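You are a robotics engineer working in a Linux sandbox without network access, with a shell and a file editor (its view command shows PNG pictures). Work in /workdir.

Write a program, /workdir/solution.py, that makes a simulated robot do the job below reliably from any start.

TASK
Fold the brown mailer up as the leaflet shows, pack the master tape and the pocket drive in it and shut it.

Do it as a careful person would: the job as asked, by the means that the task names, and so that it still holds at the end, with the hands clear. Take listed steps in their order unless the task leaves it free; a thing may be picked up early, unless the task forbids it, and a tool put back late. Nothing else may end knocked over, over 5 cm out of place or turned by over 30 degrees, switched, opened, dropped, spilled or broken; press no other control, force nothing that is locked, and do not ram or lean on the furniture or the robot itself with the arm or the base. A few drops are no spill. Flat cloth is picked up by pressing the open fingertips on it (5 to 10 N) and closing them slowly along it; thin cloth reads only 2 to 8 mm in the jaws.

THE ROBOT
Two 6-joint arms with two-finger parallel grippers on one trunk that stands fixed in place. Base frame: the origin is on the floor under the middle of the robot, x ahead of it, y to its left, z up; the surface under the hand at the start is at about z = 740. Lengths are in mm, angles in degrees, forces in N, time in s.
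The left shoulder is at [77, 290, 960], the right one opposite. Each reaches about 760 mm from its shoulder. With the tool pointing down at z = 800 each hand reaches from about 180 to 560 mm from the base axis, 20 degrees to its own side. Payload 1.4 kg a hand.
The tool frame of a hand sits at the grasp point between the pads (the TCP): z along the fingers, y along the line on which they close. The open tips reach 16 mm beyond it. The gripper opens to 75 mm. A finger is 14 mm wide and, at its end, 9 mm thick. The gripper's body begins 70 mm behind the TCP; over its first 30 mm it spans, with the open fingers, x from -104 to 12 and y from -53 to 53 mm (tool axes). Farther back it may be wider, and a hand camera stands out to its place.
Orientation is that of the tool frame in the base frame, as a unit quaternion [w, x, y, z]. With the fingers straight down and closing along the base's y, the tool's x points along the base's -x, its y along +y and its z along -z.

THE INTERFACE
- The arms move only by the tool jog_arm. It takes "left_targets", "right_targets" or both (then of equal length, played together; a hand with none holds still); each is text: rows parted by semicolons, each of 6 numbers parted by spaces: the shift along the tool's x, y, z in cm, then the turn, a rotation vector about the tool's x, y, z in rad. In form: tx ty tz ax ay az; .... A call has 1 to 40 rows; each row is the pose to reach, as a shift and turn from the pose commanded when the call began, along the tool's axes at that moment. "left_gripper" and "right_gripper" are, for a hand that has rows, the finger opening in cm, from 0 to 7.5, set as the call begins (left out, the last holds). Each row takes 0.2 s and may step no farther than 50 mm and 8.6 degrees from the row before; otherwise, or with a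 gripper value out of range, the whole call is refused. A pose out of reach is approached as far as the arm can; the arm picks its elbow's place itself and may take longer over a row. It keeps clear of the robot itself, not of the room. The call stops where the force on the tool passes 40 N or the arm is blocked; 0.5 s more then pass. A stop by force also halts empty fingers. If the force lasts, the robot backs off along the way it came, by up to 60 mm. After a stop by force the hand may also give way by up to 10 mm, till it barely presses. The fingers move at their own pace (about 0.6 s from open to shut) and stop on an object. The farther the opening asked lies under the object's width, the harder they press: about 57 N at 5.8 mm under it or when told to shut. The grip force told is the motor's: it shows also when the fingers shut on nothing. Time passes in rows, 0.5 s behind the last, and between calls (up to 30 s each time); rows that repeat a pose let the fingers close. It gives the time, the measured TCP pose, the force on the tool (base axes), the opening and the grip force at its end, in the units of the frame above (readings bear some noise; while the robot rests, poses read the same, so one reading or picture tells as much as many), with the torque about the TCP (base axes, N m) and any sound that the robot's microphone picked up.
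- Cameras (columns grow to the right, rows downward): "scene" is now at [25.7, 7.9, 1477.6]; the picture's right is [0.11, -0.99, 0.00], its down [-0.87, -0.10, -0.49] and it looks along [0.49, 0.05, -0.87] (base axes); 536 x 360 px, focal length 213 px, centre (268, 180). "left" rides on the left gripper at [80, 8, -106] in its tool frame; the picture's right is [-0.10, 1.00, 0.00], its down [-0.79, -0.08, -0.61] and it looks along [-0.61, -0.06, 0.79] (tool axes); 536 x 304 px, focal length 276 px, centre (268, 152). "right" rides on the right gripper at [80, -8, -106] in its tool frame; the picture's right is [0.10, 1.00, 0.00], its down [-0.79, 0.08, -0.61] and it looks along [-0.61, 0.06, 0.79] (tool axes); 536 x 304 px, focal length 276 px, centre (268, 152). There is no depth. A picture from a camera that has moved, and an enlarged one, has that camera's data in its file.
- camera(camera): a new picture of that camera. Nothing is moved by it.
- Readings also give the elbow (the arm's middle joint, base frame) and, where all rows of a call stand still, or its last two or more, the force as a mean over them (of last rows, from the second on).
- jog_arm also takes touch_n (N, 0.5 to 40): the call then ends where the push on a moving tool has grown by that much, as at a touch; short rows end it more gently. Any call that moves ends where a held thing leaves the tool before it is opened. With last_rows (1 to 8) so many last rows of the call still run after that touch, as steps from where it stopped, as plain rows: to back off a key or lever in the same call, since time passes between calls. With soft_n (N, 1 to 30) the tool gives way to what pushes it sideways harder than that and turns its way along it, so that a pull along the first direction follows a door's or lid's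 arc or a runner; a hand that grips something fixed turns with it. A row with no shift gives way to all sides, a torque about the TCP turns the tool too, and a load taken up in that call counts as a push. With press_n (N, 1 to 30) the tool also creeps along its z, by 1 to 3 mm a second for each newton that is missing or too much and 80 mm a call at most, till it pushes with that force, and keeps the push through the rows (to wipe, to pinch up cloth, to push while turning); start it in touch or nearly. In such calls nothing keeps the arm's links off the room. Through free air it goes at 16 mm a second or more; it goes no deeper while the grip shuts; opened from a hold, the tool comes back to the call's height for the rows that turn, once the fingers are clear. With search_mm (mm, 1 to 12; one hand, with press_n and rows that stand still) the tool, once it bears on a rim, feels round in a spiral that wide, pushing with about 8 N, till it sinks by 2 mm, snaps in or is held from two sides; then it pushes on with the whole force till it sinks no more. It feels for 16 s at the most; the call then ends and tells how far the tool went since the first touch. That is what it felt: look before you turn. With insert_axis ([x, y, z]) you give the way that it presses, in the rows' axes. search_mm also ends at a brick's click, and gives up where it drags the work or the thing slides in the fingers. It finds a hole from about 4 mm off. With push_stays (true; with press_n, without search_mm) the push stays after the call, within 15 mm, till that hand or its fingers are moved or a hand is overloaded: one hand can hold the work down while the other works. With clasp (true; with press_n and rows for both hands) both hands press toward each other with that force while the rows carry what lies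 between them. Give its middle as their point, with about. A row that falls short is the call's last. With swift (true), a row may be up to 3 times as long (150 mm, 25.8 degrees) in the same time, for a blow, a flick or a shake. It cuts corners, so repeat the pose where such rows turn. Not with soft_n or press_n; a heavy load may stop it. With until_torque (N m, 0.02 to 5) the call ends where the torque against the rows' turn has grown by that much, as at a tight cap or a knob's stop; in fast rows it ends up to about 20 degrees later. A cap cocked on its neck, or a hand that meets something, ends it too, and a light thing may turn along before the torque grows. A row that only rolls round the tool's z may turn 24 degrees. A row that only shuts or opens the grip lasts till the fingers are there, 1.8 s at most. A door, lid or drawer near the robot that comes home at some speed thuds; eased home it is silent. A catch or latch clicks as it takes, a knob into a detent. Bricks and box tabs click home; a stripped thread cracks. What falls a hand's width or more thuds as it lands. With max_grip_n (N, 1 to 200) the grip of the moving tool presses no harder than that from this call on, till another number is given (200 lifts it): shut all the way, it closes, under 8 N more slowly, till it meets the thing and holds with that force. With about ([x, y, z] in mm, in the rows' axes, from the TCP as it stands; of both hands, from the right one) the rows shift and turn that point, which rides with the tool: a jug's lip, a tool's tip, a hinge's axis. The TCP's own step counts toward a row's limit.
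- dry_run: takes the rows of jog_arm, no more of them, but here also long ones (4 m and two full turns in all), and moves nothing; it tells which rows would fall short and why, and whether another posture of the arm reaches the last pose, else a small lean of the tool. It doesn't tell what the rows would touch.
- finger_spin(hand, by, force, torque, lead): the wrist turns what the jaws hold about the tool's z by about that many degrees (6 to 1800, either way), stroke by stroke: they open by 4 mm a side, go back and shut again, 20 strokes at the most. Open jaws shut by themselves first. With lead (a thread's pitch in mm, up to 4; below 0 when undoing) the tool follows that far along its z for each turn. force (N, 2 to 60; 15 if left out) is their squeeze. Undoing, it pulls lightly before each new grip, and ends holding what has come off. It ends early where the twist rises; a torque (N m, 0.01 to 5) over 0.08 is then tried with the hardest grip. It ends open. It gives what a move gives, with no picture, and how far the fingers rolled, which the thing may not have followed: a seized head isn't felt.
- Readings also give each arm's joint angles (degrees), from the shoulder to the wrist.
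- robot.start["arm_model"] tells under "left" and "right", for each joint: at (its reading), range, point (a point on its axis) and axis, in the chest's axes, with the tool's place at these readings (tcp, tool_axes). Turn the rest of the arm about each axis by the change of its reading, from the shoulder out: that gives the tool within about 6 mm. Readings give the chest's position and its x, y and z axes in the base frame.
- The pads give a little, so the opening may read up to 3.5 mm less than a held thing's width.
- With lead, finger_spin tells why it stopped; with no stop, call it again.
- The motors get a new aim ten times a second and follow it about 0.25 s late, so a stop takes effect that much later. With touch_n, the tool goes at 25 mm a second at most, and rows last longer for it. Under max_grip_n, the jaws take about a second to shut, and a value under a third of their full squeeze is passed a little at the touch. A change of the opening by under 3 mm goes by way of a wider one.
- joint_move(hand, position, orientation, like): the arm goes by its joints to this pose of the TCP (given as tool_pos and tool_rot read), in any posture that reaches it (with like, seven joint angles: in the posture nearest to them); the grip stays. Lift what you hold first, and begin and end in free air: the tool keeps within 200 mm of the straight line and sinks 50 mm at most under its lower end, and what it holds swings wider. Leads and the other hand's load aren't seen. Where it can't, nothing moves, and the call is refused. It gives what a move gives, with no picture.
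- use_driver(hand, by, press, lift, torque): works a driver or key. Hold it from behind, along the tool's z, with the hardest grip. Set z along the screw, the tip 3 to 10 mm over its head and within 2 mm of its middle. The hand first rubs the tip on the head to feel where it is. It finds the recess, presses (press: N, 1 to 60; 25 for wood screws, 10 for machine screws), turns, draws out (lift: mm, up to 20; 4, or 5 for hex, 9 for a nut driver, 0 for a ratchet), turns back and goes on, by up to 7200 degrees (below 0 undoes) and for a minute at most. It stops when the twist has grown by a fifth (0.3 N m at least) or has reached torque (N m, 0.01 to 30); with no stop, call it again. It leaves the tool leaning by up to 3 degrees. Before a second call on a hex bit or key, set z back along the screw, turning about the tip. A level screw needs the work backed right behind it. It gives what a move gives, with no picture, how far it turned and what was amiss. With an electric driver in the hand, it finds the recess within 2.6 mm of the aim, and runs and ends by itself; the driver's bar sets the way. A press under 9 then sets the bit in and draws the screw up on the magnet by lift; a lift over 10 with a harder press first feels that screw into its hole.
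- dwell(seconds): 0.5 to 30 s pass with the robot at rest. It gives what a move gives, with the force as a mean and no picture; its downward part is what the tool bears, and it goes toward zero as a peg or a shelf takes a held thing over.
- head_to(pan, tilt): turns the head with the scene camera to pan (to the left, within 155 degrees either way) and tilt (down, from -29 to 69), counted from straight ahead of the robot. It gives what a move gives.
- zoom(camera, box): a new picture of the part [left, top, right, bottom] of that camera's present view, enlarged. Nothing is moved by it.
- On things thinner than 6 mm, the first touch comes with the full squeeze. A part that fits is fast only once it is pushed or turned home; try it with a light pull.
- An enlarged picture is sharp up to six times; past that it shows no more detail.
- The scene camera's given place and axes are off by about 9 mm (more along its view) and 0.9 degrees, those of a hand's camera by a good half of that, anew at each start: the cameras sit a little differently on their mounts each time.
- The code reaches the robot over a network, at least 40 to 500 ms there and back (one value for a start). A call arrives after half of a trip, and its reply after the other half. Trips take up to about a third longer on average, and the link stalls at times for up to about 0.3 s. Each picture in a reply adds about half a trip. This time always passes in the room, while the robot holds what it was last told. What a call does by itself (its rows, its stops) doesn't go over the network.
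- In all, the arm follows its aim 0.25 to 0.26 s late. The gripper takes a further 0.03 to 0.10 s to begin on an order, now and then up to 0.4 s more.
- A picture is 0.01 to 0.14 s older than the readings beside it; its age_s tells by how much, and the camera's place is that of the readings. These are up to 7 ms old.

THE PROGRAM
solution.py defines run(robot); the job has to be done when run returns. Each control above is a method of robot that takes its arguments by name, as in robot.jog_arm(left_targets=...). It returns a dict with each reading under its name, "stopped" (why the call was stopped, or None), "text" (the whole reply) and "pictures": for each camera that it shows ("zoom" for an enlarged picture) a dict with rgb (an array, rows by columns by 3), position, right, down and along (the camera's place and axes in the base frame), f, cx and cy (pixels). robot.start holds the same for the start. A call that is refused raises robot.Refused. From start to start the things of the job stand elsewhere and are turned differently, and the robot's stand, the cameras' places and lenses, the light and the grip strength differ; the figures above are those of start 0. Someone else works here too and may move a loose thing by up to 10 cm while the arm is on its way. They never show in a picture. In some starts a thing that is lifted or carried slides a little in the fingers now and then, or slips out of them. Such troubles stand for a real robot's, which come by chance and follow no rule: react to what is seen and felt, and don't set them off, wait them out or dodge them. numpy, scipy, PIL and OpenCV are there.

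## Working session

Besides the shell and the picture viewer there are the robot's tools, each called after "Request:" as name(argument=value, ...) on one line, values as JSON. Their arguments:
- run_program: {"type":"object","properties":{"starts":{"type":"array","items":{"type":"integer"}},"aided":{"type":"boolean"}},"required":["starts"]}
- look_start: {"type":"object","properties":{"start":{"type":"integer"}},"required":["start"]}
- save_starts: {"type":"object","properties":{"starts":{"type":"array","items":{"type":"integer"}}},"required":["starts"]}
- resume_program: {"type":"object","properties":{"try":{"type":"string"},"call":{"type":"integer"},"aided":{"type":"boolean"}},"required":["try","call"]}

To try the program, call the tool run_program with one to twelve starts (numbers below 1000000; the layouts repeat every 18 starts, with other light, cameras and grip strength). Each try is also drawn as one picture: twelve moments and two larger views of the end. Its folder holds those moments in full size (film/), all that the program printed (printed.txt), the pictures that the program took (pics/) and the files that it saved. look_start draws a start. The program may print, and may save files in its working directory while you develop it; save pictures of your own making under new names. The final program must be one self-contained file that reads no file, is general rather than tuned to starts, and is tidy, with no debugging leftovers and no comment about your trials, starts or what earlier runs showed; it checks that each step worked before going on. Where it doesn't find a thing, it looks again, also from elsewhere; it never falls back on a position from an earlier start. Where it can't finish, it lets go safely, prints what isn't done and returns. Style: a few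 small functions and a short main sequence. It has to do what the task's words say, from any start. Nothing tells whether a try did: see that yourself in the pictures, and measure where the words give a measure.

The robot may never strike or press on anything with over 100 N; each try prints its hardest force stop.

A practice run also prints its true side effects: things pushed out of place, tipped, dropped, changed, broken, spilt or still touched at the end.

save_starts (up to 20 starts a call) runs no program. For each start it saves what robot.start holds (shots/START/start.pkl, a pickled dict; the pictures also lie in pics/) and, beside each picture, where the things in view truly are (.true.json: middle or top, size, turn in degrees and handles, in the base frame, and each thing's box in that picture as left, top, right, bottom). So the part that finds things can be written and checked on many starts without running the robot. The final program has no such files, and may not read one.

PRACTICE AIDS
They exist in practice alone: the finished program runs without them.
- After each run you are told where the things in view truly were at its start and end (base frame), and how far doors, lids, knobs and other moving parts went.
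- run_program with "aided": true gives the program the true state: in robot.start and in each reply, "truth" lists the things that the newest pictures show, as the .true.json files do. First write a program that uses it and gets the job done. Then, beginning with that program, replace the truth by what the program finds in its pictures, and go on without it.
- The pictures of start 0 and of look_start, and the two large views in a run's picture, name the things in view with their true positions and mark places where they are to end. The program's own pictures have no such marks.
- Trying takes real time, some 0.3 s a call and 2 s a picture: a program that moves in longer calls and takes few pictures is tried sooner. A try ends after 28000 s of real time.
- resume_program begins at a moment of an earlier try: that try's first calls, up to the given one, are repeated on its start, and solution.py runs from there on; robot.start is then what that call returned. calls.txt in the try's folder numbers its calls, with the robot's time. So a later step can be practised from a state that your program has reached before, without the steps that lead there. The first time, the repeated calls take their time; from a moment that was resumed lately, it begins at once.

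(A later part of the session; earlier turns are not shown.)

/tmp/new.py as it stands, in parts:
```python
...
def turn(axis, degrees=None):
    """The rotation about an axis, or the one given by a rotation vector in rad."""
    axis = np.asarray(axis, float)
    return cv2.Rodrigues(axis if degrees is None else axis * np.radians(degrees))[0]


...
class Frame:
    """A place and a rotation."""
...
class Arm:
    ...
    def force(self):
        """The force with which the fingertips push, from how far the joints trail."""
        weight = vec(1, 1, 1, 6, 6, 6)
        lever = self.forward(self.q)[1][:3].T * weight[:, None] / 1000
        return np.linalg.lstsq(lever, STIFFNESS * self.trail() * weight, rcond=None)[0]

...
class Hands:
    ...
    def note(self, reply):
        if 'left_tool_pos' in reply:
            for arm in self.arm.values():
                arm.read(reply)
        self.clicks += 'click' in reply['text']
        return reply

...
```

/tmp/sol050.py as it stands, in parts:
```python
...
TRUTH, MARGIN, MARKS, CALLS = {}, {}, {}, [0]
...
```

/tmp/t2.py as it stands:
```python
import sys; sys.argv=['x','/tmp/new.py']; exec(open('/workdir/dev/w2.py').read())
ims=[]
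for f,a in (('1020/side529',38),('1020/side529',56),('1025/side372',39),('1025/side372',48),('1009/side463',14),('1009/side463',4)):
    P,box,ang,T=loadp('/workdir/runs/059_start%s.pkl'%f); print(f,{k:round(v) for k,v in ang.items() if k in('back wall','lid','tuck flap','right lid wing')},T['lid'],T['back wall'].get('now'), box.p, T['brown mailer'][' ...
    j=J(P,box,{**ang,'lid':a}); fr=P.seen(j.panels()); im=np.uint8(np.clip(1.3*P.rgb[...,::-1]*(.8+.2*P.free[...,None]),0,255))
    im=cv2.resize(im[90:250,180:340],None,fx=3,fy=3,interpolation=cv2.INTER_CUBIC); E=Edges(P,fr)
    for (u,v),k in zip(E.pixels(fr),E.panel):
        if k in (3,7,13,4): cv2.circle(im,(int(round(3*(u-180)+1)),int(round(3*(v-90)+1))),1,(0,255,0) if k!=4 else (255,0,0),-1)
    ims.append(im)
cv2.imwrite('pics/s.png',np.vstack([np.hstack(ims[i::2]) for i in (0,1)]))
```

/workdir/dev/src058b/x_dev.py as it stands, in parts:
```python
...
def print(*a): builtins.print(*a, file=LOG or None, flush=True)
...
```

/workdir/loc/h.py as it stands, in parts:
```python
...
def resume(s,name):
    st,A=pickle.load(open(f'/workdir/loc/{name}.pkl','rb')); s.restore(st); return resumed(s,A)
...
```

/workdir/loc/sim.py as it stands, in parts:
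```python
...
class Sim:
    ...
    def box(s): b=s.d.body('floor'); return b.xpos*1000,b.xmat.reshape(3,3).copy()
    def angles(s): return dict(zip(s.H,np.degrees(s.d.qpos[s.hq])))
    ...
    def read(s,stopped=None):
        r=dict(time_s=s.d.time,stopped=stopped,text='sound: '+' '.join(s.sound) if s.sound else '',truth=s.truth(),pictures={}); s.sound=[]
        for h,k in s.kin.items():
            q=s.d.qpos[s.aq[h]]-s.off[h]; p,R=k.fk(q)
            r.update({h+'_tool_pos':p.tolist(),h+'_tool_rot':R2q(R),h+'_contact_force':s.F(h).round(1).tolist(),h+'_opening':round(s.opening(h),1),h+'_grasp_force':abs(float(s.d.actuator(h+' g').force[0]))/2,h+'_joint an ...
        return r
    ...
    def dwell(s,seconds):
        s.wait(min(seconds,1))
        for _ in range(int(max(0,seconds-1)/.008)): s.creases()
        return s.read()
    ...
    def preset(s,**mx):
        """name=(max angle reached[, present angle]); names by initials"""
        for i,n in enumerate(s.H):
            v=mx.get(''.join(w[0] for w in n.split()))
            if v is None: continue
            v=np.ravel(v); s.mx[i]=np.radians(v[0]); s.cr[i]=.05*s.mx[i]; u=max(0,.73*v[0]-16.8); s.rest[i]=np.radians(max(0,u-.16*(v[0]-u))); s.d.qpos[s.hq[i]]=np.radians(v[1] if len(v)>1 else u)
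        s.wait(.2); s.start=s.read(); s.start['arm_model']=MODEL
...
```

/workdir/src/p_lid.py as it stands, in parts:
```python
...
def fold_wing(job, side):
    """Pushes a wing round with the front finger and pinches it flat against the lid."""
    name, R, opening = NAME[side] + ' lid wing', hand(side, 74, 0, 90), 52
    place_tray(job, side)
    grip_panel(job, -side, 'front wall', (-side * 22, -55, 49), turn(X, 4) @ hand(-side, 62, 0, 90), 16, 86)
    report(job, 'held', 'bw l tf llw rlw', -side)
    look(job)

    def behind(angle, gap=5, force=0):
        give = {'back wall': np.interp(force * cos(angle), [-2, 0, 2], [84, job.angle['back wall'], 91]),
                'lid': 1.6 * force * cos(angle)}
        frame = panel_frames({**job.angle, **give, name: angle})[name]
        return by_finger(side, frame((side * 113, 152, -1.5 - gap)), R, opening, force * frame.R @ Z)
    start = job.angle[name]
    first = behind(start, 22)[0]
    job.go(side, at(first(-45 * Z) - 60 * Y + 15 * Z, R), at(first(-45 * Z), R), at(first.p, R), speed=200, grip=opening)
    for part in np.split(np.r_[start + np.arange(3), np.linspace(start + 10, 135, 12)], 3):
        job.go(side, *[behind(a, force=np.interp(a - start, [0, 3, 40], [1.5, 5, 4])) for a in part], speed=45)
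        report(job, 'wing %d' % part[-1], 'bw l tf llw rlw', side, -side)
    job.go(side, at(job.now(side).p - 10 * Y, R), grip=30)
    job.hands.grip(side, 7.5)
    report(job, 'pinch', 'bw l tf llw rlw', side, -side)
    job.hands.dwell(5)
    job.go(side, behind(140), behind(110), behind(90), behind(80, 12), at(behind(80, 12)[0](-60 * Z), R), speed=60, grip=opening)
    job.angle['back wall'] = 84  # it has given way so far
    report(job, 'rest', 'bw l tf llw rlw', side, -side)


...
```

```bash
cd /workdir; for d in runs/05[5679]_start* runs/060_start*; do sed -n '/MARK wings/,$p' $d/log.txt | grep -E '^(push 1|push 2|straddle|lid 70)' | head -4 | sed -E 's/.*(l=[^ ]*) (tf=[^ ]*).* F (\[[^]]*\]) op (.*)/\1 \2 \3 \4/' | tr '\n' '|' | sed "s/^/${d##*/} /"; echo; done | tr -s ' ' | cut -c1-190
```

```text
055_start54 l=4 tf=108 [ 0.2 0. -1.9] 53.7|l=4 tf=116 [-1.4 1.2 -4.2] 53.9|l=4 tf=116 [-1.5 2.1 -5. ] 39.7|l=64 tf=116 [-0.2 2.1 -3. ] 34.9|
055_start55 l=4 tf=109 [-0.4 0.4 -2.3] 54.0|l=5 tf=116 [-2. 1.4 -4.3] 54.0|l=7 tf=116 [-1.9 2.2 -5. ] 41.3|l=64 tf=116 [-0.9 1.8 -3.4] 39.1|
055_start56 l=3 tf=106 [-0.4 -0. -2.4] 53.9|l=4 tf=116 [-1.7 1. -4.6] 53.8|l=6 tf=116 [-1.8 1.8 -5.7] 35.8|l=64 tf=116 [-3.1 3.2 -6. ] 33.4|
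055_start57 l=3 tf=105 [-0.1 0.2 -2.1] 53.9|l=4 tf=116 [-1.1 1. -3.9] 54.5|l=4 tf=116 [-1.2 1.4 -5. ] 38.5|l=63 tf=116 [-0.9 2.2 -4. ] 35.3|
055_start58 l=4 tf=100 [-0.3 0.3 -2.5] 53.7|l=4 tf=116 [-1.2 1.1 -4. ] 54.0|l=5 tf=116 [-1.4 1.9 -5.1] 34.4|l=48 tf=146 [-3.8 2. -4.9] 32.0|
055_start60 l=4 tf=108 [-0. 0.1 -1.8] 54.2|l=4 tf=116 [-1.5 0.8 -4. ] 54.4|l=5 tf=116 [-1.4 1.3 -4.6] 42.5|l=69 tf=116 [-0.4 1.2 -2.8] 34.6|
055_start64 l=4 tf=105 [-0.2 0.5 -2.1] 54.4|l=5 tf=116 [-1. 0.9 -4.1] 54.4|l=6 tf=116 [-1.6 2. -5.1] 38.9|l=69 tf=116 [-0.6 1.7 -3. ] 35.0|

055_start69 l=4 tf=107 [ 0.3 0. -2.2] 54.3|l=4 tf=116 [-1.2 1. -4.5] 54.5|l=6 tf=116 [-1.4 1.7 -5.1] 39.4|l=64 tf=116 [-1.8 1.9 -4.3] 37.5|
055_start71 l=4 tf=107 [-0.1 0.2 -2.3] 53.9|l=5 tf=116 [-1.8 1.5 -4.4] 54.1|l=5 tf=116 [-2.1 2.3 -5.3] 37.2|l=65 tf=116 [-1.1 1.8 -3.5] 35.5|
055_start75 l=5 tf=99 [-0.9 -0. -3.4] 54.4|l=6 tf=116 [-1.4 0.9 -4.4] 54.7|l=4 tf=116 [-1.8 1.4 -5.7] 33.7|l=65 tf=105 [ 1.3 -0. -1.5] 31.4|
055_start87 l=3 tf=108 [-0.3 0.4 -2.5] 54.0|l=3 tf=116 [-2.3 1.7 -5. ] 54.2|l=6 tf=116 [-2.5 1.9 -6.1] 35.7|l=68 tf=116 [-2. 2. -3.7] 31.9|
056_start144 l=4 tf=107 [-0.3 0.8 -2.3] 54.0|l=4 tf=115 [-1.5 1.4 -4.4] 54.1|l=6 tf=116 [-1.2 1.8 -5. ] 40.6|l=71 tf=115 [ 0.6 0.8 -1.8] 37.2|
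056_start145 l=4 tf=103 [-0.7 0.4 -2.8] 54.2|l=6 tf=116 [-1.4 1.2 -4.7] 54.6|l=4 tf=116 [-2.1 2.1 -6. ] 33.8|l=65 tf=116 [-1.2 2. -3.4] 32.8|
056_start146 l=3 tf=107 [-0.5 0.3 -2.6] 54.5|l=4 tf=116 [-1.4 0.8 -4.9] 54.6|l=6 tf=116 [-1. 1.5 -5.4] 37.7|l=66 tf=116 [-0.9 1.7 -3.5] 34.7|
056_start147 l=4 tf=105 [ 0.3 -0.3 -1.9] 54.2|l=4 tf=116 [-0.9 1. -3.9] 54.2|l=5 tf=116 [-1.1 1.9 -4.7] 39.4|l=66 tf=116 [-0.9 2. -3.6] 35.6|
056_start149 l=3 tf=111 [ 0.2 0.1 -2.2] 54.2|l=4 tf=116 [-1.8 1.5 -4.9] 54.0|l=7 tf=116 [-1.7 2. -5.5] 41.2|l=64 tf=116 [-0.6 1.5 -3.5] 38.7|
056_start150 l=5 tf=106 [ 0.4 -0.4 -2.3] 54.3|l=6 tf=116 [-1.8 1.2 -4.8] 54.5|l=5 tf=116 [-1.8 1.7 -6.1] 33.2|l=64 tf=116 [-1.6 2.1 -4.2] 32.7|
056_start151 l=3 tf=106 [-0.1 -0.1 -2.4] 54.0|l=4 tf=116 [-2.1 1.5 -4.8] 54.1|l=5 tf=116 [-1.7 1.8 -5.2] 38.7|l=66 tf=116 [-1.5 2.1 -3.5] 35.5|
056_start152 l=5 tf=100 [-0.4 -0. -3.7] 53.9|l=5 tf=116 [-1.3 1.1 -4.7] 54.3|l=6 tf=116 [-1.9 2.2 -5.8] 35.7|l=65 tf=116 [-0.6 1.6 -3.1] 32.6|
056_start153 l=4 tf=104 [-0.3 0.3 -2.8] 53.6|l=5 tf=116 [-1.9 1.1 -4.6] 53.9|l=6 tf=116 [-2.1 2. -5.8] 33.4|l=68 tf=114 [ 1.2 -0.4 -1. ] 32.3|
056_start157 l=5 tf=107 [ 0.4 0.3 -2.3] 54.4|l=6 tf=116 [-1.4 1.1 -4.5] 54.5|l=6 tf=116 [-1.1 1.8 -5.3] 37.4|l=65 tf=116 [-0.7 1.4 -3.9] 35.6|

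056_start159 l=4 tf=106 [-0.7 0.4 -2.6] 54.3|l=5 tf=116 [-1.5 1. -4.5] 54.5|l=6 tf=116 [-2. 2. -5.7] 35.8|l=64 tf=116 [-2.7 2.7 -4.7] 34.0|
057_start158 l=4 tf=104 [-0.6 0.2 -2.3] 54.2|l=5 tf=115 [-1.7 1. -4.2] 54.6|l=6 tf=116 [-1.6 1.8 -5.2] 37.1|l=64 tf=115 [-1.9 2.3 -4.1] 34.5|
057_start162 l=4 tf=105 [-0.2 0.3 -2.6] 54.4|l=4 tf=116 [-1.3 1.1 -4.4] 54.7|l=5 tf=116 [-1.6 2. -5.2] 38.2|l=68 tf=116 [-1.2 1.9 -3.2] 33.6|
057_start165 l=3 tf=105 [-0.4 0.1 -2.3] 53.8|l=4 tf=115 [-1.5 1.3 -4.4] 53.6|l=6 tf=116 [-1.3 1.8 -5. ] 39.1|l=62 tf=115 [ 0.2 0.9 -2.6] 36.4|
057_start166 l=4 tf=102 [-0.5 0.7 -2.2] 54.1|l=4 tf=116 [-1.6 1.6 -3.8] 54.1|l=4 tf=116 [-1.5 1.9 -4.8] 35.7|l=70 tf=115 [ 0.6 0.9 -1.7] 32.6|
057_start168 l=4 tf=101 [ 0. -0.2 -2.7] 53.6|l=5 tf=115 [-1.1 0.5 -4.3] 53.8|l=5 tf=116 [-1.2 1.6 -5.5] 34.1|l=64 tf=115 [-3. 3. -5.4] 32.5|
057_start169 l=3 tf=109 [-0.5 0.2 -2.1] 54.3|l=4 tf=116 [-2. 1. -4.4] 54.4|l=4 tf=116 [-2. 1.7 -5.3] 38.7|l=65 tf=116 [-1.1 1.7 -3.7] 35.2|
057_start172 l=3 tf=109 [ 0.1 0.4 -2.1] 54.2|l=4 tf=116 [-1.6 1.6 -4.3] 54.3|l=7 tf=116 [-1.3 2. -4.9] 41.3|l=66 tf=116 [-0.1 1.1 -2.9] 38.9|
057_start173 l=3 tf=109 [ 0. 0.3 -2.3] 53.9|l=5 tf=116 [-1.4 1.3 -4.8] 53.9|l=5 tf=116 [-2.1 1.9 -5.9] 37.5|l=65 tf=116 [-0.1 1.1 -3.4] 34.5|
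057_start174 l=4 tf=105 [-0.1 -0.4 -3. ] 54.4|l=4 tf=116 [-1. 0.8 -4.6] 54.5|l=6 tf=116 [-0.9 1.4 -5.4] 39.6|l=68 tf=116 [-1.7 2. -4.4] 36.5|
057_start176 l=4 tf=102 [ 0.1 0. -2.7] 54.2|l=5 tf=116 [-0.9 0.8 -4. ] 54.1|l=4 tf=116 [-1.7 1.8 -5.1] 35.3|l=65 tf=116 [-1.6 2.5 -4.4] 32.8|
057_start178 l=4 tf=108 [-0.1 0.4 -2.6] 53.6|l=5 tf=116 [-1.7 1.3 -4.8] 54.1|l=6 tf=116 [-1.1 1.6 -5.3] 39.1|l=66 tf=116 [-0.5 1.3 -3.2] 35.8|
057_start179 l=5 tf=103 [ 0.1 0.2 -2.5] 54.1|l=6 tf=116 [-1.6 1.3 -4.7] 54.1|l=6 tf=116 [-2.3 2.4 -5.8] 32.9|l=69 tf=107 [-1.4 1.5 -3.1] 32.0|
059_start1009 l=24 tf=104 [-0.2 0.9 -1.9] 54.3|l=31 tf=116 [-0.2 1.2 -2.4] 54.3|l=30 tf=116 [-0.1 1.2 -2.3] 44.6|l=69 tf=116 [-0.5 0.6 -2. ] 35.2|
059_start1013 l=4 tf=107 [-0.7 0.2 -2.5] 54.0|l=5 tf=116 [-1.7 1.3 -4.5] 54.4|l=6 tf=116 [-1.6 2. -5.4] 40.3|l=65 tf=116 [-2.5 3. -5.2] 37.3|
059_start1020 l=3 tf=111 [-0. 0. -2.1] 54.4|l=3 tf=116 [-1.2 1. -4.4] 54.4|l=6 tf=116 [-1.2 1.8 -5.1] 40.6|l=64 tf=116 [-1.3 1.7 -4. ] 37.1|
059_start1021 l=4 tf=109 [-0.6 0.6 -2.5] 54.2|l=5 tf=115 [-1.5 1.7 -4.5] 54.4|l=7 tf=116 [-1.4 2. -5.2] 40.2|l=63 tf=115 [ 0. 1.2 -3.3] 36.2|
059_start1022 l=3 tf=109 [-0. 0.2 -1.9] 53.7|l=3 tf=116 [-1.8 1.2 -4.2] 53.5|l=6 tf=116 [-1.6 1.8 -4.5] 42.3|l=65 tf=116 [-1.6 2.5 -3.9] 38.1|
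059_start1023 l=4 tf=107 [ 0.1 -0.1 -2.4] 54.2|l=4 tf=116 [-1.4 0.9 -4.5] 54.3|l=5 tf=116 [-1.6 1.6 -5.3] 38.6|l=66 tf=116 [-2.3 2.6 -4.3] 35.3|
059_start1024 l=4 tf=107 [-0.2 0.1 -2.4] 54.1|l=5 tf=116 [-2. 1.2 -4.8] 54.4|l=6 tf=116 [-1.3 1.5 -5.6] 34.7|l=69 tf=106 [-0.3 1.1 -3. ] 32.2|
059_start1025 l=3 tf=109 [-0.1 0.3 -2. ] 54.3|l=5 tf=115 [-2.1 1.3 -4.4] 54.3|l=6 tf=115 [-2.4 2. -5.3] 37.9|l=67 tf=115 [-0.5 1.5 -2.8] 34.4|
059_start1027 l=22 tf=103 [ 0.2 0.5 -2.1] 54.2|l=23 tf=116 [-0.6 1.5 -3.1] 53.9|l=24 tf=116 [-0.7 2. -3.2] 42.9|l=67 tf=116 [-1.4 1.5 -3.1] 34.8|
059_start1028 l=4 tf=107 [-0.1 0.2 -2.8] 54.2|l=5 tf=115 [-1.5 1. -4.9] 54.3|l=6 tf=116 [-1.4 1.6 -5.9] 36.3|l=61 tf=115 [-1.5 2.2 -4.7] 33.5|
059_start1029 l=4 tf=104 [-0.3 -0.2 -2.3] 54.0|l=4 tf=116 [-1.1 0.6 -4.1] 54.1|l=4 tf=116 [-1.5 1.5 -5.1] 38.3|l=62 tf=116 [-0.3 1.3 -3.3] 35.9|
059_start1030 l=4 tf=100 [-0.1 0.4 -2.3] 54.2|l=4 tf=115 [-1.3 0.9 -3.7] 54.4|l=5 tf=116 [-1.4 1.8 -4.6] 36.6|l=67 tf=115 [-0.6 1.5 -3.2] 33.4|
060_start199 l=3 tf=109 [ 0.4 0.4 -1.8] 54.4|l=4 tf=116 [-1.2 1.3 -4.1] 54.4|l=5 tf=116 [-1.4 2.1 -4.9] 42.3|l=-11 tf=113 [-0.2 -0.3 -2.4] 53.6|
060_start200 l=4 tf=106 [-0.3 0.2 -2.3] 53.9|l=5 tf=116 [-1. 1. -4.1] 54.1|l=6 tf=116 [-1.5 1.8 -4.7] 43.7|l=65 tf=116 [-1.4 2.2 -4. ] 38.5|
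060_start201 l=5 tf=100 [-0.4 -0. -2.8] 53.9|l=5 tf=115 [-0.7 0.7 -4. ] 54.1|l=5 tf=116 [-0.8 1.2 -5. ] 38.3|l=64 tf=115 [-2. 2.4 -4. ] 33.3|
060_start203 l=4 tf=107 [-0.5 0.1 -2.6] 54.4|l=6 tf=116 [-2.1 1.2 -5.1] 54.9|l=6 tf=116 [-1.9 1.8 -5.8] 36.1|l=64 tf=116 [-1. 1.6 -4. ] 33.6|
060_start204 l=3 tf=103 [-1. 0.5 -2.9] 54.4|l=5 tf=115 [-1.5 0.9 -4.5] 54.3|l=5 tf=116 [-1.9 1.6 -5.8] 34.5|l=74 tf=108 [ 0.9 -0.9 0. ] 32.0|
060_start206 l=7 tf=94 [-0.7 0.5 -3.3] 53.5|l=8 tf=116 [-0.9 1. -4.2] 53.6|l=6 tf=116 [-1.4 2. -5.5] 33.6|l=13 tf=81 [-0.8 -0. -3.6] 53.6|
060_start208 l=4 tf=105 [-0.4 0.1 -2.7] 53.9|l=4 tf=116 [-1.9 1.4 -4.8] 54.0|l=5 tf=116 [-1.7 2. -5.4] 37.3|l=69 tf=116 [-0.9 1.9 -3.2] 33.2|
060_start210 l=8 tf=92 [-0. -0.3 -3.7] 53.8|l=9 tf=115 [-1.6 1.2 -5.3] 53.7|l=5 tf=116 [-1.6 2. -6.7] 31.7|l=71 tf=107 [-1.1 1.7 -3.6] 31.9|
060_start211 l=4 tf=107 [ 0. 0.1 -2.2] 54.8|l=5 tf=116 [-1. 1. -4.] 54.4|l=6 tf=116 [-1.1 1.6 -4.9] 40.4|l=68 tf=116 [-0. 1.1 -2.8] 34.4|
060_start213 l=4 tf=108 [ 0.2 0.2 -1.8] 54.1|l=5 tf=116 [-1.6 1.5 -4.7] 54.5|l=6 tf=116 [-1.7 1.9 -5.4] 38.1|l=68 tf=116 [ 0.3 0.6 -2.7] 35.8|
060_start214 l=5 tf=106 [-0.5 0.2 -2.4] 54.4|l=6 tf=116 [-2.2 1.6 -4.5] 54.7|l=8 tf=116 [-1.2 1.5 -5.2] 38.9|l=63 tf=116 [-1.7 2.1 -4.7] 37.6|
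060_start215 l=4 tf=108 [-0.1 0.6 -2.2] 54.0|l=5 tf=115 [-2.1 1.5 -4.6] 53.9|l=6 tf=116 [-2.1 2.2 -5.5] 36.1|l=67 tf=115 [-0.9 1.9 -3.6] 33.0|
```

```bash
cd /workdir; cat /tmp/l.sh; cat loc/a5.py; grep -n -i -A28 'def crease\|def creases\|plastic' loc/sim.py | head -90; grep -E '^(slid|carried|look)' runs/060_start201/log.txt | grep -A1 -E '^(slid|carried)' | cut -c1-110 | grep -v '^--' | head -40
```

```text
l() { python3 loc/t2.py $1 2>&1 | grep -v '^look\|^saw' | sed -E 's/ +/ /g; s/ (R|L) \[[^]]*\] F \[[^]]*\] op -?[0-9.]+//g; s/ [LR]\.f\|[a-z]+//g; s/ NEAR$//; s/ #[0-9]+ t=[0-9]+ box//' | cut -c1-220; }
lf() { python3 loc/t2.py $1 2>&1 | grep -v '^look\|^saw' | sed -E 's/ +/ /g; s/ NEAR$//; s/ #[0-9]+ t=[0-9]+ box//; s/([0-9])\.[0-9]?([] ])/\1\2/g' | cut -c1-220; }
def main(job):
    if 'S' in os.environ: job.robot.preset(**eval('dict(%s)' % os.environ['S'])); job.hands.dwell(1)
    job.angle.update({n: TRUTH[n]['now'] for n in job.angle if n in TRUTH})
    look(job)
    shut(job)
80:    def creases(s):
81-        a=s.d.qpos[s.hq]; s.mx=np.maximum(s.mx,np.abs(a))
82-        s.cr=getattr(s,'cr',0*a); s.cr+=(.05*s.mx-s.cr)*.002*(np.abs(a)>s.mx-.14)*(s.mx>.5)
83-        w=np.radians(np.minimum(np.maximum(np.degrees(s.mx),16),16.8+.32*np.degrees(s.mx)))-s.cr
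84-        Mp=np.interp(np.degrees(s.mx),[0,30,90,140],[.25,.25,.21,.235])-.056; k=np.minimum(1.5,Mp/np.maximum(np.minimum(s.mx,w),1e-3)); w=w+.028/k
85-        s.rest=np.clip(s.rest,a-w,a+w)
86-        s.m.jnt_stiffness[s.hj]=k*s.L; s.m.qpos_spring[s.hq]=s.rest
87-    def tabs(s):
88-        d=s.d; fl=d.body('floor'); R=fl.xmat.reshape(3,3); d.qfrc_applied[:]=0
89-        for n,sg in(('left',-1),('right',1)):
90-            b=d.body(n+' inner wall'); P=b.xpos+b.xmat.reshape(3,3)@[.2115*sg,0,0]; p=R.T@(P-fl.xpos)*1000; x=p[0]*sg; F=0
91-            Fz=0
92-            if p[2]<2 and 74.8<x<85 and not s.latched[n]: s.latched[n]=True; s.sound.append('click')
93-            if s.latched[n]:
94-                for k in(' outer wall',' wall top',' inner wall'): i=s.H.index(n+k); s.m.jnt_stiffness[s.hj[i]]=4; s.m.qpos_spring[s.hq[i]]=np.pi/2
95-    def wait(s,t):
96-        m,d=s.m,s.d
97-        for _ in range(int(round(t/.008))):
98-            for h in s.kin:
99-                d.ctrl[s.ac[h]]+=(s.aim[h]+s.off[h]-d.ctrl[s.ac[h]])*.008/.13
100-                s.g[h]+=np.clip(s.grip[h]-s.g[h],-1,1); a=m.actuator(h+' g'); d.ctrl[a.id]=(s.g[h] if s.g[h]>.1 else -6)/2000; a.forcerange=[-2*s.gmax[h],2*s.gmax[h]]
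101-            s.creases(); s.tabs(); mujoco.mj_step(m,d,4)
102-            if s.filmdt and d.time>=s.nextfilm: s.nextfilm=d.time+s.filmdt; s.snap()
103-        s.note_hits()
104-    def contacts(s,minF=.15,skip=True):
105-        out={}; f=np.zeros(6)
106-        for i in range(s.d.ncon):
107-            c=s.d.contact[i]; a,b=sorted(s.m.geom(g).name for g in c.geom); mujoco.mj_contactForce(s.m,s.d,i,f)
108-            if skip and 'table' in(a,b) and not any(w in a+b for w in('finger','camera','body')): continue
slid pocket drive #40 t=85 box [311  96 742] 54/0  R [-157.9 -351.1   13.6] F [-2.6 -0.2 -6.2] op 0.0
look      #43 fit 0.93 box [303.   98.7 741.2] 54.5 err [-8.   2.7] 0.5 tilt 0 
slid master tape #49 t=106 box [311  96 742] 54/0  R [ -30.4 -399.4   16.3] F [ 0.5 -2.3 -6.6] op 0.0
look      #52 fit 0.92 box [302.9  98.6 741.2] 54.5 err [-8.1  2.6] 0.5 tilt 0 
slid      #136 t=313 box [387  63 742] -91/0  L [-24.9 -52.9  35.8] F [-0.3 -0.2  0.9] op 2.5
carried   #137 t=314 box [386  65 741] -91/0  L [-27.1 -53.9  35.7] F [-0.2 -0.2  0.9] op 2.5
look      #143 fit 0.98 box [378.8  69.3 741.2] -90.2 err [-7.2  4.3] 0.8 tilt 0 fw=85(85) bw=71(71?) lfe=-5(-
slid      #168 t=379 box [389 -24 742] -91/1  L [-27.5 -50.5  36.8] F [-0.  -0.  -0.4] op 2.7
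carried   #169 t=380 box [389 -24 742] -91/1  L [-27.  -51.3  35.7] F [-0.  -0.2  0.1] op 2.7
look      #175 fit 0.92 box [382.9 -18.9 741.2] -89.8 err [-6.1  5.1] 1.2 tilt 0 fw=85(85?) bw=67(67?) rfe=94(
slid      #200 t=444 box [388  64 742] -91/1  L [-26.7 -52.   36.3] F [-0.1 -0.1  0.6] op 2.3
carried   #201 t=445 box [388  64 742] -91/1  L [-27.5 -51.6  36.1] F [ 0.  -0.2  0.7] op 2.3
look      #207 fit 0.92 box [380.9  67.9 741.2] -90.3 err [-7.1  3.9] 0.7 tilt 0 fw=85(86) bw=65(64?) rfe=95(9
slid      #265 t=546 box [389 -20 743] -91/1  L [-33.  -51.4  38.6] F [-0.1 -0.2  0.1] op 2.1
carried   #266 t=547 box [390 -22 743] -91/1  L [-30.8 -50.6  38.9] F [-0.  -0.2 -0.1] op 2.1
look      #272 fit 0.88 box [383.9 -17.4 741.2] -89.9 err [-6.1  4.6] 1.1 tilt 0 fw=89(89?) bw=87(87?) rfe=97(
slid      #320 t=638 box [390  62 742] -91/1  L [-28.  -49.6  36.3] F [ 0.  -0.4  0.9] op 2.1
carried   #321 t=639 box [389  63 742] -91/1  L [-28.6 -51.5  36.4] F [ 0.1 -0.4  0.8] op 2.1
look      #327 fit 0.89 box [382.2  68.  741.2] -90.3 err [-6.8  5. ] 0.7 tilt 0 fw=88(89) bw=88(88) rfe=96(90
slid master tape #355 t=701 box [386  64 741] -90/0  R [292.1  96.9  13. ] F [ 1.1 -2.1 -6.6] op 0.0
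look      #358 fit 0.91 box [379.9  67.9 741.2] -89.7 err [-6.1  3.9] 0.3 tilt 0 fw=88(89) bw=88(88) rfe=96(89
slid      #382 t=747 box [396  23 742] -90/1  L [-29.6 -50.5  38.1] F [ 0.1  0.  -0.3] op 2.3
carried   #383 t=748 box [396  22 742] -90/1  L [-28.1 -50.1  37.9] F [ 0.1  0.  -0.2] op 2.3
look      #389 fit 0.88 box [389.7  26.7 741.2] -89.5 err [-6.3  4.7] 0.5 tilt 0 fw=89(90?) bw=86(86?) rfe=96(
slid      #414 t=808 box [392  57 742] -91/0  L [-27.1 -48.2  36.2] F [-0.2 -0.5  0.9] op 1.9
carried   #415 t=809 box [389  60 742] -91/0  L [-30.5 -51.   36. ] F [-0.2 -0.7  1.2] op 1.9
look      #421 fit 0.88 box [382.4  64.7 741.2] -90.7 err [-6.6  4.7] 1.3 tilt 0 fw=89(90) bw=91(91) tf=67(72)
slid      #447 t=877 box [392  60 743] -92/1  L [-23.9 -47.8  37.4] F [-0.2 -0.6  1.1] op 2.1
carried   #448 t=878 box [389  64 743] -92/1  L [-27.5 -50.5  37.2] F [-0.3 -0.7  1.3] op 2.1
look      #454 fit 0.80 box [383.   68.8 741.2] -91.3 err [-7.   4.8] 0.7 tilt 0 fw=88(89) bw=84(83) tf=69(52)
slid      #480 t=944 box [390 -22 743] -90/2  L [-29.  -50.1  39.5] F [ 0.  -0.2 -0.1] op 2.4
carried   #481 t=944 box [391 -25 743] -90/2  L [-26.7 -49.4  40. ] F [ 0.2 -0.1 -0.4] op 2.4
look      #487 fit 0.78 box [385.6 -19.6 741.2] -89.5 err [-5.4  5.4] 0.5 tilt 0 fw=88(89?) bw=85(84?) tf=70(4
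slid      #513 t=1012 box [395  14 742] -92/1  L [-22.9 -49.1  36.7] F [-0.3 -0.6  1.1] op 2.5
carried   #514 t=1013 box [393  16 742] -92/1  L [-24.9 -51.2  36.7] F [-0.3 -0.6  1.1] op 2.5
look      #520 fit 0.84 box [387.4  21.6 741.2] -91.0 err [-5.6  5.6] 1.0 tilt 0 fw=88(89?) bw=83(82?) tf=72(4
```

```bash
cd /workdir; for d in runs/059_start1027 runs/059_start1009; do echo == $d; grep -E ' l=' $d/log.txt | sed -E 's/ (lfe|lbe|rfe|rbe|row|rwt|riw|low|lwt|liw|rlw|llw)=[^ ]*//g; s/ t=[0-9]+//; s/ [LR] \[.*//; s/ err .*tilt / /' | grep -vE '^(roll|rock|shut|wing|tuck )' | cut -c1-100 | sed -n '1,200p' | awk '/l=(1[0-9]|2[0-9]|3[0-9])/{f=1} f{print prev; f=0; n++} {prev=$0} n>14{exit}' ; done; grep -E '^(beside|MARK|FAILED)' runs/059_start1027/log.txt | cut -c1-120
```

```text
== runs/059_start1027
look      #415 fit 0.54 box [395.9  15.4 740.8] -92.8 0 fw=87(88?) bw=83(83?) l=96(-1?) tf=76(69?)
look      #425 fit 0.46 box [382.1  18.  740.8] -87.5 0 fw=90(82?) bw=86(82?) l=47(14?) tf=77(72?)
look      #430 fit 0.72 box [426.6  22.1 740.8] -87.2 0 fw=80(82?) bw=85(82?) l=93(14?) tf=76(72?)
upright   #435 box [455  34 741] -81/0 fw=82 bw=82? l=26 tf=115
look      #440 fit 0.86 box [450.   35.4 740.8] -81.0 0 fw=81(82?) bw=85(82?) l=37(18?) tf=78(72)
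beside 16 #442 box [455  34 741] -81/0 bw=82? l=18 tf=72
look      #444 fit 0.89 box [450.6  32.3 740.8] -80.9 0 fw=82(82?) bw=84(82?) l=15(18?) tf=80(72)
push 1    #446 box [455  34 741] -81/0 bw=82 l=22 tf=103
push 2    #447 box [457  35 742] -80/0 bw=82 l=23 tf=116
straddle  #448 box [465  36 741] -77/0 bw=82 l=24 tf=116
free      #449 box [465  36 741] -77/0 bw=82 l=34 tf=116
tucked    #482 box [372 -23 741] -95/0 fw=82 bw=91 l=46 tf=58
look      #485 fit 0.25 box [416.3 -27.7 740.8] -90.3 0 fw=81(82?) bw=91(91?) l=36(46) tf=88(58)
look      #485 fit 0.24 box [423.6 -27.2 740.8] -89.5 0 fw=81(82?) bw=91(91?) l=36(46) tf=88(58)
tucked    #506 box [295 -41 741] -101/0 fw=82 bw=91 l=48 tf=58
== runs/059_start1009
rest      #92 box [325  26 741] -38/0 fw=86 l=0
look      #451 fit 0.66 box [387.1  23.4 740.8] -90.9 0 fw=85(86?) bw=88(84?) l=97(3?) tf=54(60)
upright   #456 box [414  38 741] -83/0 fw=81 bw=81? l=31 tf=116
look      #461 fit 0.85 box [411.1  36.2 740.8] -81.9 0 fw=82(81?) bw=89(81?) l=28(14?) tf=53(74)
look      #466 fit 0.77 box [423.2  38.5 740.8] -78.9 0 fw=77(81?) bw=85(81?) l=91(14?) tf=55(74)
look      #476 fit 0.87 box [435.4  61.6 740.8] -75.4 0 fw=81(82) bw=84(81?) l=60(19) tf=56(75)
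beside 16 #478 box [440  62 741] -75/0 bw=81? l=19 tf=75
look      #480 fit 0.84 box [435.5  59.5 740.8] -75.6 0 fw=81(82) bw=85(81?) l=15(19) tf=57(75)
look      #480 fit 0.60 box [442.7  62.  740.8] -75.4 0 fw=82(82) bw=83(81?) l=15(19) tf=57(75)
look      #480 fit 0.84 box [435.2  59.6 740.8] -75.8 0 fw=80(82) bw=85(81?) l=16(19) tf=58(75)
push 1    #482 box [440  62 741] -75/0 bw=81 l=24 tf=104
push 2    #483 box [449  66 741] -73/0 bw=82 l=31 tf=116
MARK placed 65
MARK back 116
MARK ears 166
MARK tray 259
MARK packed 312
MARK tuck 331
MARK wings 383
beside 96 #397 t=820 box [390  22 741] -91/0 bw=84? l=0 tf=58 R [200.8  -0.8 169.7] F [0.1 0.1 0. ] op 74.7
beside 96 #412 t=879 box [400  22 741] -92/0 bw=83? l=-1 tf=69 R [199.7   0.1 171.8] F [-0.2  0.3 -0.9] op 74.8
beside 96 #427 t=938 box [430  20 741] -87/0 bw=82? l=14 tf=72 R [202.1   1.1 170.4] F [-0.2 -0.  -0.2] op 74.9
beside 16 #442 t=996 box [455  34 741] -81/0 bw=82? l=18 tf=72 R [199.6   0.3 171.7] F [-0.1 -0.  -0.5] op 75.0
FAILED test #456 t=1023 box [461  29 746] -80/5  R [ 27.2 -29.6  73.3] F [ 0.6 -0.7 -2.6] op 48.0 L [-256.7 -101.4  189.
beside 44 #464 t=1053 box [443   1 741] -88/0 bw=91 l=42 tf=72 R [201.6   0.6 169.8] F [-0. -0. -0.] op 75.0
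beside 44 #488 t=1121 box [372 -23 741] -95/0 bw=91 l=46 tf=58 R [201.    1.2 170.8] F [-0.1  0.2 -0.6] op 74.7
beside 48 #512 t=1186 box [295 -41 741] -101/0 bw=91 l=48 tf=58 R [198.8   0.  170.3] F [ 0.1  0.1 -0.1] op 74.5
FAILED a move was stopped #516 t=1198 box [295 -41 741] -101/0  R [117.8 -32.7 177.8] F [0. 0. 0.] op 55.4 L [-7.9 60.6 
beside 48 #523 t=1210 box [295 -41 741] -101/0 bw=91 l=48 tf=58 R [197.8  -1.3 169.9] F [ 0.2 -0.   0.2] op 74.9
FAILED a move was stopped #527 t=1222 box [295 -41 741] -101/0  R [114.1 -31.3 182.4] F [0. 0. 0.] op 53.9 L [-10.5  61.
beside 48 #534 t=1233 box [295 -41 741] -101/0 bw=91 l=48 tf=58 R [200.7   1.2 171.8] F [-0.2  0.3 -1.6] op 74.4
```

```bash
cd /workdir; . /tmp/l.sh; time M=sprung lf loc/a5.py | head -40; sed -n '/opened    #539/,/push 1    #557/p' runs/060_start211/log.txt | grep ^look | sed -E 's/ (lfe|lbe|rfe|rbe|row|rwt|riw|low|lwt|liw|llw|rlw)=[^ ]*//g'; cat loc/t2.py; cat loc/b1.py
```

```text
ledge [380 -16 742] -87/0 bw=88 l=32 tf=72 llw=95 rlw=90 L [-76 -35 70] F [ -0 -0 -14] op -0 NEAR L.f|lfe L.f|low L.f|lwt
open 19 [380 -16 742] -87/0 bw=84 l=24 tf=72 llw=95 rlw=90 R [-55 -36 156] F [ 0 -0 0] op -0 L [-76 -35 70] F [ -0 -0 -14] op -0 NEAR L.f|lfe L.f|low L.f|lwt R.f|tf
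open 0 [380 -16 742] -87/0 bw=84 l=0 tf=72 llw=95 rlw=90 R [-55 9 183] F [-0 1 -0] op -0 L [-76 -35 70] F [ -0 -0 -14] op -0 NEAR L.f|lfe L.f|low L.f|lwt R.f|tf
open -20 [380 -16 742] -87/0 bw=84 l=-20 tf=70 llw=95 rlw=90 R [-55 56 191] F [ 0 1 -1 ] op -0 L [-76 -35 70] F [ -0 -0 -14] op -0 NEAR L.f|lfe L.f|low L.f|lwt R.f|tf
open -40 [380 -16 742] -87/0 bw=84 l=-37 tf=60 llw=95 rlw=90 R [-54 103 178] F [ 0 0 -1 ] op -0 L [-76 -35 70] F [ -0 -0 -14] op -0 NEAR L.f|lfe L.f|low L.f|lwt R.f|tf
opened [380 -16 742] -87/0 bw=84 l=-1 tf=74 llw=95 rlw=90 R [ 12 -57 190] F [ 2 -0 2] op -0 L [-76 -35 70] F [ -0 -0 -14] op -0 NEAR L.f|lfe L.f|low L.f|lwt R.f|tf
slid [383 17 742] -91/0 L [-19 -53 38] F [-0 0 0] op 2 NEAR L.f|fw L.f|lfe L.f|low L.f|lwt
carried [385 22 742] -91/0 L [-25 -52 39 ] F [-0 0 0] op 2 NEAR L.f|fw
push 1 [385 22 742] -91/0 bw=84 l=9 tf=98 R [ 20 49 154] F [-0 0 -3] op 54 NEAR L.body|tf:6 L.f|fw R.f|tf
push 2 [385 22 745] -91/4 bw=84 l=20 tf=113 R [ 20 45 135] F [-1 1 -4] op 54 NEAR R.f|tf
straddle [385 22 747] -91/6 bw=84 l=18 tf=130 R [ 20 48 136] F [-1 1 -4] op 32 NEAR R.f|l R.f|tf
free [385 22 747] -91/6 bw=84 l=18 tf=130 llw=94 rlw=90 R [ 20 48 136] F [ 0 -0 -7] op 32 NEAR R.f|l R.f|tf
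lid 24 [385 22 742] -91/0 fw=90 bw=84 l=27 tf=129 llw=94 rlw=90 R [ 20 21 130] F [-0 0 -6] op 32 NEAR R.f|l R.f|tf
lid 48 [385 22 742] -91/0 fw=90 bw=89 l=46 tf=129 llw=94 rlw=90 R [ 20 -7 110] F [-1 2 -5] op 32 NEAR R.f|l R.f|tf
lid 58 [385 22 742] -91/0 fw=89 bw=89 l=56 tf=129 llw=94 rlw=90 R [ 20 -14 99] F [-2 2 -5] op 32 NEAR R.f|l R.f|tf
lid 70 [387 23 742] -91/0 fw=89 bw=91 l=66 tf=129 llw=94 rlw=90 R [ 19 -21 84] F [-2 3 -4] op 32 NEAR R.f|l R.f|tf
firm [387 23 742] -91/0 fw=89 bw=91 l=67 tf=129 llw=94 rlw=90 R [ 19 -21 84] F [ 0 -0 -4] op 32 NEAR R.f|l R.f|tf
open [388 22 742] -90/0 fw=84 bw=90 l=70 tf=102 llw=94 rlw=90 R [ 21 -25 78] F [ 2 -1 -2] op 48 NEAR R.f|fw R.f|l R.f|tf
home [385 17 742] -90/0 fw=84 bw=91 l=92 tf=88 llw=94 rlw=90 R [ 25 -33 70] F [ 1 -1 -6] op 48 NEAR R.f|fw R.f|l R.f|tf
tucked [384 17 742] -90/0 fw=84 bw=91 l=90 tf=90 llw=94 rlw=90 R [ 26 -34 136] F [ 1 -0 1] op 48 NEAR R.f|l
beside 89 89 [384 17 742] -90/0 bw=91 l=89 tf=90 R [202 -3 170] F [ 0 0 -0] op 75.0
upright [384 17 742] -90/0 fw=91 bw=89 l=93 tf=86 llw=94 rlw=90 R [-10 -18 65] F [ -1 0 -13] op -0 L [-17 -60 50] F [ 3 5 -5] op -0 NEAR L.f|fw L.f|tf R.f|l
shut [384 17 742] -90/0 fw=88 bw=89 l=92 tf=87 llw=94 rlw=90 R [ -9 -20 130] F [ 1 -0 2] op -0 NEAR L.f|fw L.f|tf R.f|l
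beside 92 87 [384 17 742] -90/0 bw=89 l=92 tf=88 R [202 -3 170] F [ 0 0 -0] op 75.0
DONE
look      #542 fit 0.92 box [343.3  18.1 740.7] -96.8 err [-0.7  6.1] 0.2 tilt 0 fw=87(89?) bw=82(82?) l=13(11?) tf=63(69)
look      #555 fit 0.92 box [386.6  21.4 740.7] -90.2 err [-1.4  6.4] -0.2 tilt 0 fw=88(89?) bw=80(82?) l=14(10?) tf=63(69)
exec(open('/workdir/loc/h.py').read())
import os
s=Sim(box=eval(os.environ.get("B","(365,12,-48)")),items=((430,-350,0),(540,-350,0)),mu_t=.42); s.auto=1; s.views=eval(os.environ.get("V","[(70,25,(0,30,80),520)]"))
exec(open(sys.argv[1]).read())
try: run(s)
finally: s.sheet()
# batch test of tuck_in: python3 loc/b1.py  (env CODE = file with overrides)
exec(open('/workdir/loc/h.py').read())
import multiprocessing as mp
if 'CODE' in os.environ: exec(open(os.environ['CODE']).read())
def one(case):
    dy, dz, mu, pre = case
    s = Sim(mu_t=.42, mu_f=mu); s.quiet = 1
    job = resume(s, 'wings'); s.preset(**{**dict(llw=(172, 99), rlw=(172, 99)), **pre}); job.hands.dwell(1)
    out = []
    def look_(job, unsure=None):
        job.hands.note(job.robot.dwell(.3)); m = TRUTH['brown mailer']; job.box = Frame([*m['centre'][:2], 740], turn(Z, m['yaw'])) @ Frame((0, dy, dz)); job.angle = {n: TRUTH[n]['now'] for n in job.angle}
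    def rep(job, tag, names='', *sides):
        a = s.angles(); p, R = s.box(); tilt = np.degrees(np.arccos(min(1, R[2, 2])))
        if tag in TAGS: out.append('%s %.0f/%.0f/%.0f%s' % (tag.replace(' ', ''), a['back wall'], a['lid'], a['tuck flap'], ' T%.0f' % tilt if tilt > 2 else '') + (' F%.1f' % np.linalg.norm(job.hands.arm[1].force()) if tag[:4] == 'push' else ' op%.0f' % job.hands.arm[1].opening if tag == 'straddle' else ''))
    globals()['look'] = look_; globals()['report'] = rep
    look_(job); p0 = s.box()[0].copy(); a = s.angles(); out.append('%.0f/%.0f/%.0f' % (a['back wall'], a['lid'], a['tuck flap']))
    try: straddle(job); tuck_in(job)
    except Failed as e: out.append('FAILED')
    return '%3d %3d %.1f ' % case[:3] + ' | '.join(out) + ' moved %.0f' % np.linalg.norm(s.box()[0] - p0)
TAGS = os.environ.get('TAGS', 'push 1,push 2,push 78,push 108,straddle,lid 24,lid 58,lid 70,tucked').split(',')
CASES = [(dy, dz, mu, pre) for mu, pre in ((1., dict(tf=(112, 52))), (.8, dict(tf=(108, 48)))) for dy, dz in ((0, 0), (7, 0), (-7, 0), (4, 4), (-4, -4))]
CASES = globals().get("MORE", CASES)
with mp.Pool(2) as P:
    for r in P.map(one, CASES, 1): builtins.print(r)
real	0m54.250s
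user	0m51.908s
sys	0m0.279s
```

```bash
cd /workdir; grep -n -A12 'def preset' loc/sim.py; nproc; cat > loc/b2.py <<'EOF'
# batch test of tuck_in with a soft lid (env CODE = file with overrides)
exec(open('/workdir/loc/h.py').read())
import multiprocessing as mp
PRE = lambda job: None
if 'CODE' in os.environ: exec(open(os.environ['CODE']).read())
def one(case):
    dy, dz, mu, dl, pre = case
    s = Sim(mu_t=.42, mu_f=mu); s.quiet = 1
    job = resume(s, 'wings'); s.preset(**{**dict(llw=(172, 99), rlw=(172, 99), tf=(116, 63)), **pre}); job.hands.dwell(1)
    out = []
    def look_(job, unsure=None):
        job.hands.note(job.robot.dwell(.3)); m = TRUTH['brown mailer']; job.box = Frame([*m['centre'][:2], 740], turn(Z, m['yaw'])) @ Frame((0, dy, dz)); job.angle = {n: TRUTH[n]['now'] for n in job.angle}; job.angle['lid'] += dl
    def rep(job, tag, names='', *sides):
        a = s.angles(); p, R = s.box(); tilt = np.degrees(np.arccos(min(1, R[2, 2])))
        if tag in TAGS: out.append('%s %.0f/%.0f/%.0f%s' % (tag.replace(' ', ''), a['back wall'], a['lid'], a['tuck flap'], ' T%.0f' % tilt if tilt > 2 else '') + (' F%.1f' % np.linalg.norm(job.hands.arm[1].force()) if tag[:4] == 'push' else ' op%.0f' % job.hands.arm[1].opening if tag == 'straddle' else ''))
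    globals()['look'] = look_; globals()['report'] = rep; globals()['place_tray'] = lambda job: None
    look_(job); p0 = s.box()[0].copy(); a = s.angles(); out.append('%.0f/%.0f/%.0f' % (a['back wall'], a['lid'], a['tuck flap']))
    try: PRE(job); STEP(job)
    except Failed as e: out.append('FAILED')
    return '%3d %3d %.1f %2d ' % case[:4] + ' | '.join(out) + ' moved %.0f' % np.linalg.norm(s.box()[0] - p0)
TAGS = os.environ.get('TAGS', 'push 0,push 1,push 2,straddle,lid 24,lid 70,tucked').split(',')
STEP = globals().get('STEP', tuck_in)
with mp.Pool(os.cpu_count()) as P:
    for r in P.map(one, MORE, 1): builtins.print(r)
EOF
cat > /tmp/c1.py <<'EOF'
STEP = straddle
MORE = [(0, 0, mu, dl, dict(l=(78, 5, -4), bw=(140, 78, 82))) for mu in (1., .8) for dl in (0, 8, 16)]
EOF
```

```text
191:    def preset(s,**mx):
192-        """name=(max angle reached[, present angle]); names by initials"""
193-        for i,n in enumerate(s.H):
194-            v=mx.get(''.join(w[0] for w in n.split()))
195-            if v is None: continue
196-            v=np.ravel(v); s.mx[i]=np.radians(v[0]); s.cr[i]=.05*s.mx[i]; u=max(0,.73*v[0]-16.8); s.rest[i]=np.radians(max(0,u-.16*(v[0]-u))); s.d.qpos[s.hq[i]]=np.radians(v[1] if len(v)>1 else u)
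197-        s.wait(.2); s.start=s.read(); s.start['arm_model']=MODEL
198-    def render(s,az,el,at=(0,0,50),span=380,W=400,Hh=300):
199-        """az 0: seen from the box's front"""
200-        o,B=s.box(); yaw=np.arctan2(B[1,0],B[0,0]); B=rot((0,0,1),yaw); a,e=np.radians([az,el])
201-        f=B@[-np.sin(a)*np.cos(e),np.cos(a)*np.cos(e),-np.sin(e)]; r=B@[np.cos(a),np.sin(a),0]; dn=np.cross(f,r); c=o+B@at; k=W/span
202-        im=np.full((Hh,W,3),(200,215,205),np.uint8); zb=np.full((Hh,W),1e9,'f'); ids=np.zeros((Hh,W),np.int32); n=0; light=np.array([-.3,.45,.85])
203-        for name,V in s.meshes.items():
2
```

```bash
cd /workdir; python3 - <<'EOF'
s=open('loc/sim.py').read()
s=s.replace("s.d.qpos[s.hq[i]]=np.radians(v[1] if len(v)>1 else u)\n","s.d.qpos[s.hq[i]]=np.radians(v[1] if len(v)>1 else u)\n            if len(v)>2: s.rest[i]=np.radians(v[2])\n")
open('loc/sim.py','w').write(s)
EOF
cat > /tmp/c1.py <<'EOF'
STEP = straddle
MORE = [(0, 0, mu, dl, dict(l=(78, -4, 1), bw=(140, 82))) for mu in (1., .75) for dl in (0, 8, 16, 22)]
EOF
time CODE=/tmp/c1.py python3 loc/b2.py
```

```text
  0   0 1.0  0 83/-4/63 | push1 84/2/92 F4.3 | push2 84/15/108 T6 F5.3 | straddle 84/25/113 T15 op32 moved 14
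  0   0 1.0  8 83/-4/63 | push1 84/2/101 F3.6 | push2 84/14/115 T5 F4.0 | straddle 84/18/115 T8 op46 moved 7
  0   0 1.0 16 83/-4/63 | push1 84/-15/63 F6.9 | FAILED moved 0
  0   0 1.0 22 83/-4/63 | push1 84/-4/77 T6 F4.7 | push2 84/-4/91 T18 F7.0 | straddle 84/-3/96 T17 op32 moved 15
  0   0 0.8  0 83/-4/63 | push1 84/3/91 F4.4 | push2 84/16/107 T5 F5.5 | straddle 84/26/111 T16 op32 moved 14
  0   0 0.8  8 83/-4/63 | push1 84/4/99 F3.7 | push2 84/15/114 T4 F4.2 | straddle 84/19/115 T8 op43 moved 7
  0   0 0.8 16 83/-4/63 | push1 84/-13/63 F6.5 | FAILED moved 0
  0   0 0.8 22 83/-4/63 | push1 84/-4/71 T5 F4.7 | push2 84/-4/83 T17 F7.1 | FAILED moved 0
real	0m16.123s
user	0m29.758s
sys	0m0.184s
```

```bash
cd /workdir; cat > /tmp/c1.py <<'EOF'
STEP = straddle
MORE = [(0, 0, mu, dl, dict(l=l, bw=(140, 82), tf=(116, 70))) for mu in (.6, .45, .3) for dl, l in ((0, (0, 0)), (0, (78, -4, 4)), (4, (78, 11, 19)), (0, (78, 16, 9)))]
EOF
time CODE=/tmp/c1.py python3 loc/b2.py; grep -n 'frictionloss\|mu_f' loc/sim.py | cut -c1-220
```

```text
  0   0 0.6  0 83/0/69 | push1 84/4/94 F4.3 | push2 85/5/112 F6.0 | straddle 84/3/115 op32 moved 0
  0   0 0.6  0 83/-2/69 | push1 84/7/88 F4.7 | push2 84/32/98 T14 F5.2 | straddle 84/40/100 T23 op32 moved 21
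  0   0 0.6  4 83/13/69 | push1 84/32/87 T5 F3.2 | push2 84/52/94 T20 F3.6 | straddle 84/54/100 T25 op32 moved 22
  0   0 0.6  0 83/16/69 | push1 84/22/93 F3.7 | push2 84/42/101 T13 F4.4 | straddle 84/45/108 T19 op32 moved 17
  0   0 0.5  0 83/0/69 | push1 84/4/94 F4.3 | push2 85/5/112 F5.9 | straddle 84/3/115 op32 moved 0
  0   0 0.5  0 83/-2/69 | push1 84/11/79 F5.0 | push2 84/35/90 T14 F5.9 | straddle 84/45/90 T24 op32 moved 22
  0   0 0.5  4 83/13/69 | push1 84/34/82 T4 F3.6 | push2 84/56/87 T20 F4.0 | straddle 84/60/89 T28 op32 moved 25
  0   0 0.5  0 83/16/69 | push1 84/22/93 F3.7 | push2 84/42/101 T13 F4.5 | straddle 84/45/108 T19 op32 moved 17
  0   0 0.3  0 83/0/69 | push1 85/4/92 F4.5 | push2 85/4/111 F5.5 | straddle 84/3/115 op32 moved 0
  0   0 0.3  0 83/-2/69 | push1 84/16/70 F4.4 | push2 88/18/67 F0.9 | straddle 89/11/67 op32 moved 1
  0   0 0.3  4 83/13/69 | push1 84/34/71 F4.0 | push2 84/59/71 T16 F4.7 | straddle 84/64/71 T25 op32 moved 23
  0   0 0.3  0 83/16/69 | push1 84/25/87 F4.1 | push2 84/46/94 T14 F4.7 | straddle 84/51/96 T23 op32 moved 20
38:    def __init__(s,box=(340,0,-90),seed=0,err=0.,mu_t=.5,mu_c=.4,mu_f=1.,items=((330,-300,0),(440,-300,0)),tt=8.,tab=1.5,kscale=1.):
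45:            j='<freejoint name="floor"/>' if par is None else f'<joint name="{n}" pos="{S([*piv,0])}" axis="{S(ax,1)}" range="-3.0 3.05" armature="2e-5" damping="{.006*L/160}" frictionloss="{.028*L/160}" solimpfrictio
52:                x+=f'<body name="{h}{i}" gravcomp="1"><inertial pos="{S(c)}" mass="{m}" diaginertia="{S([m*.002]*3,1)}"/><joint name="{h}{i}" pos="{S(k.pt[i])}" axis="{S(k.ax[i],1)}" ref="{k.at[i]}" range="{S(k.rng[i]
58:                x+=f'<body name="{h} f{f}" gravcomp="1"><inertial pos="{S(k.tcp)}" mass=".05" diaginertia="1e-4 1e-4 1e-4"/><joint name="{h} f{f}" type="slide" axis="{S(k.R0[:,1]*f,1)}" range="0 .0375" armature="1" da
real	0m24.951s
user	0m47.784s
sys	0m0.224s
```

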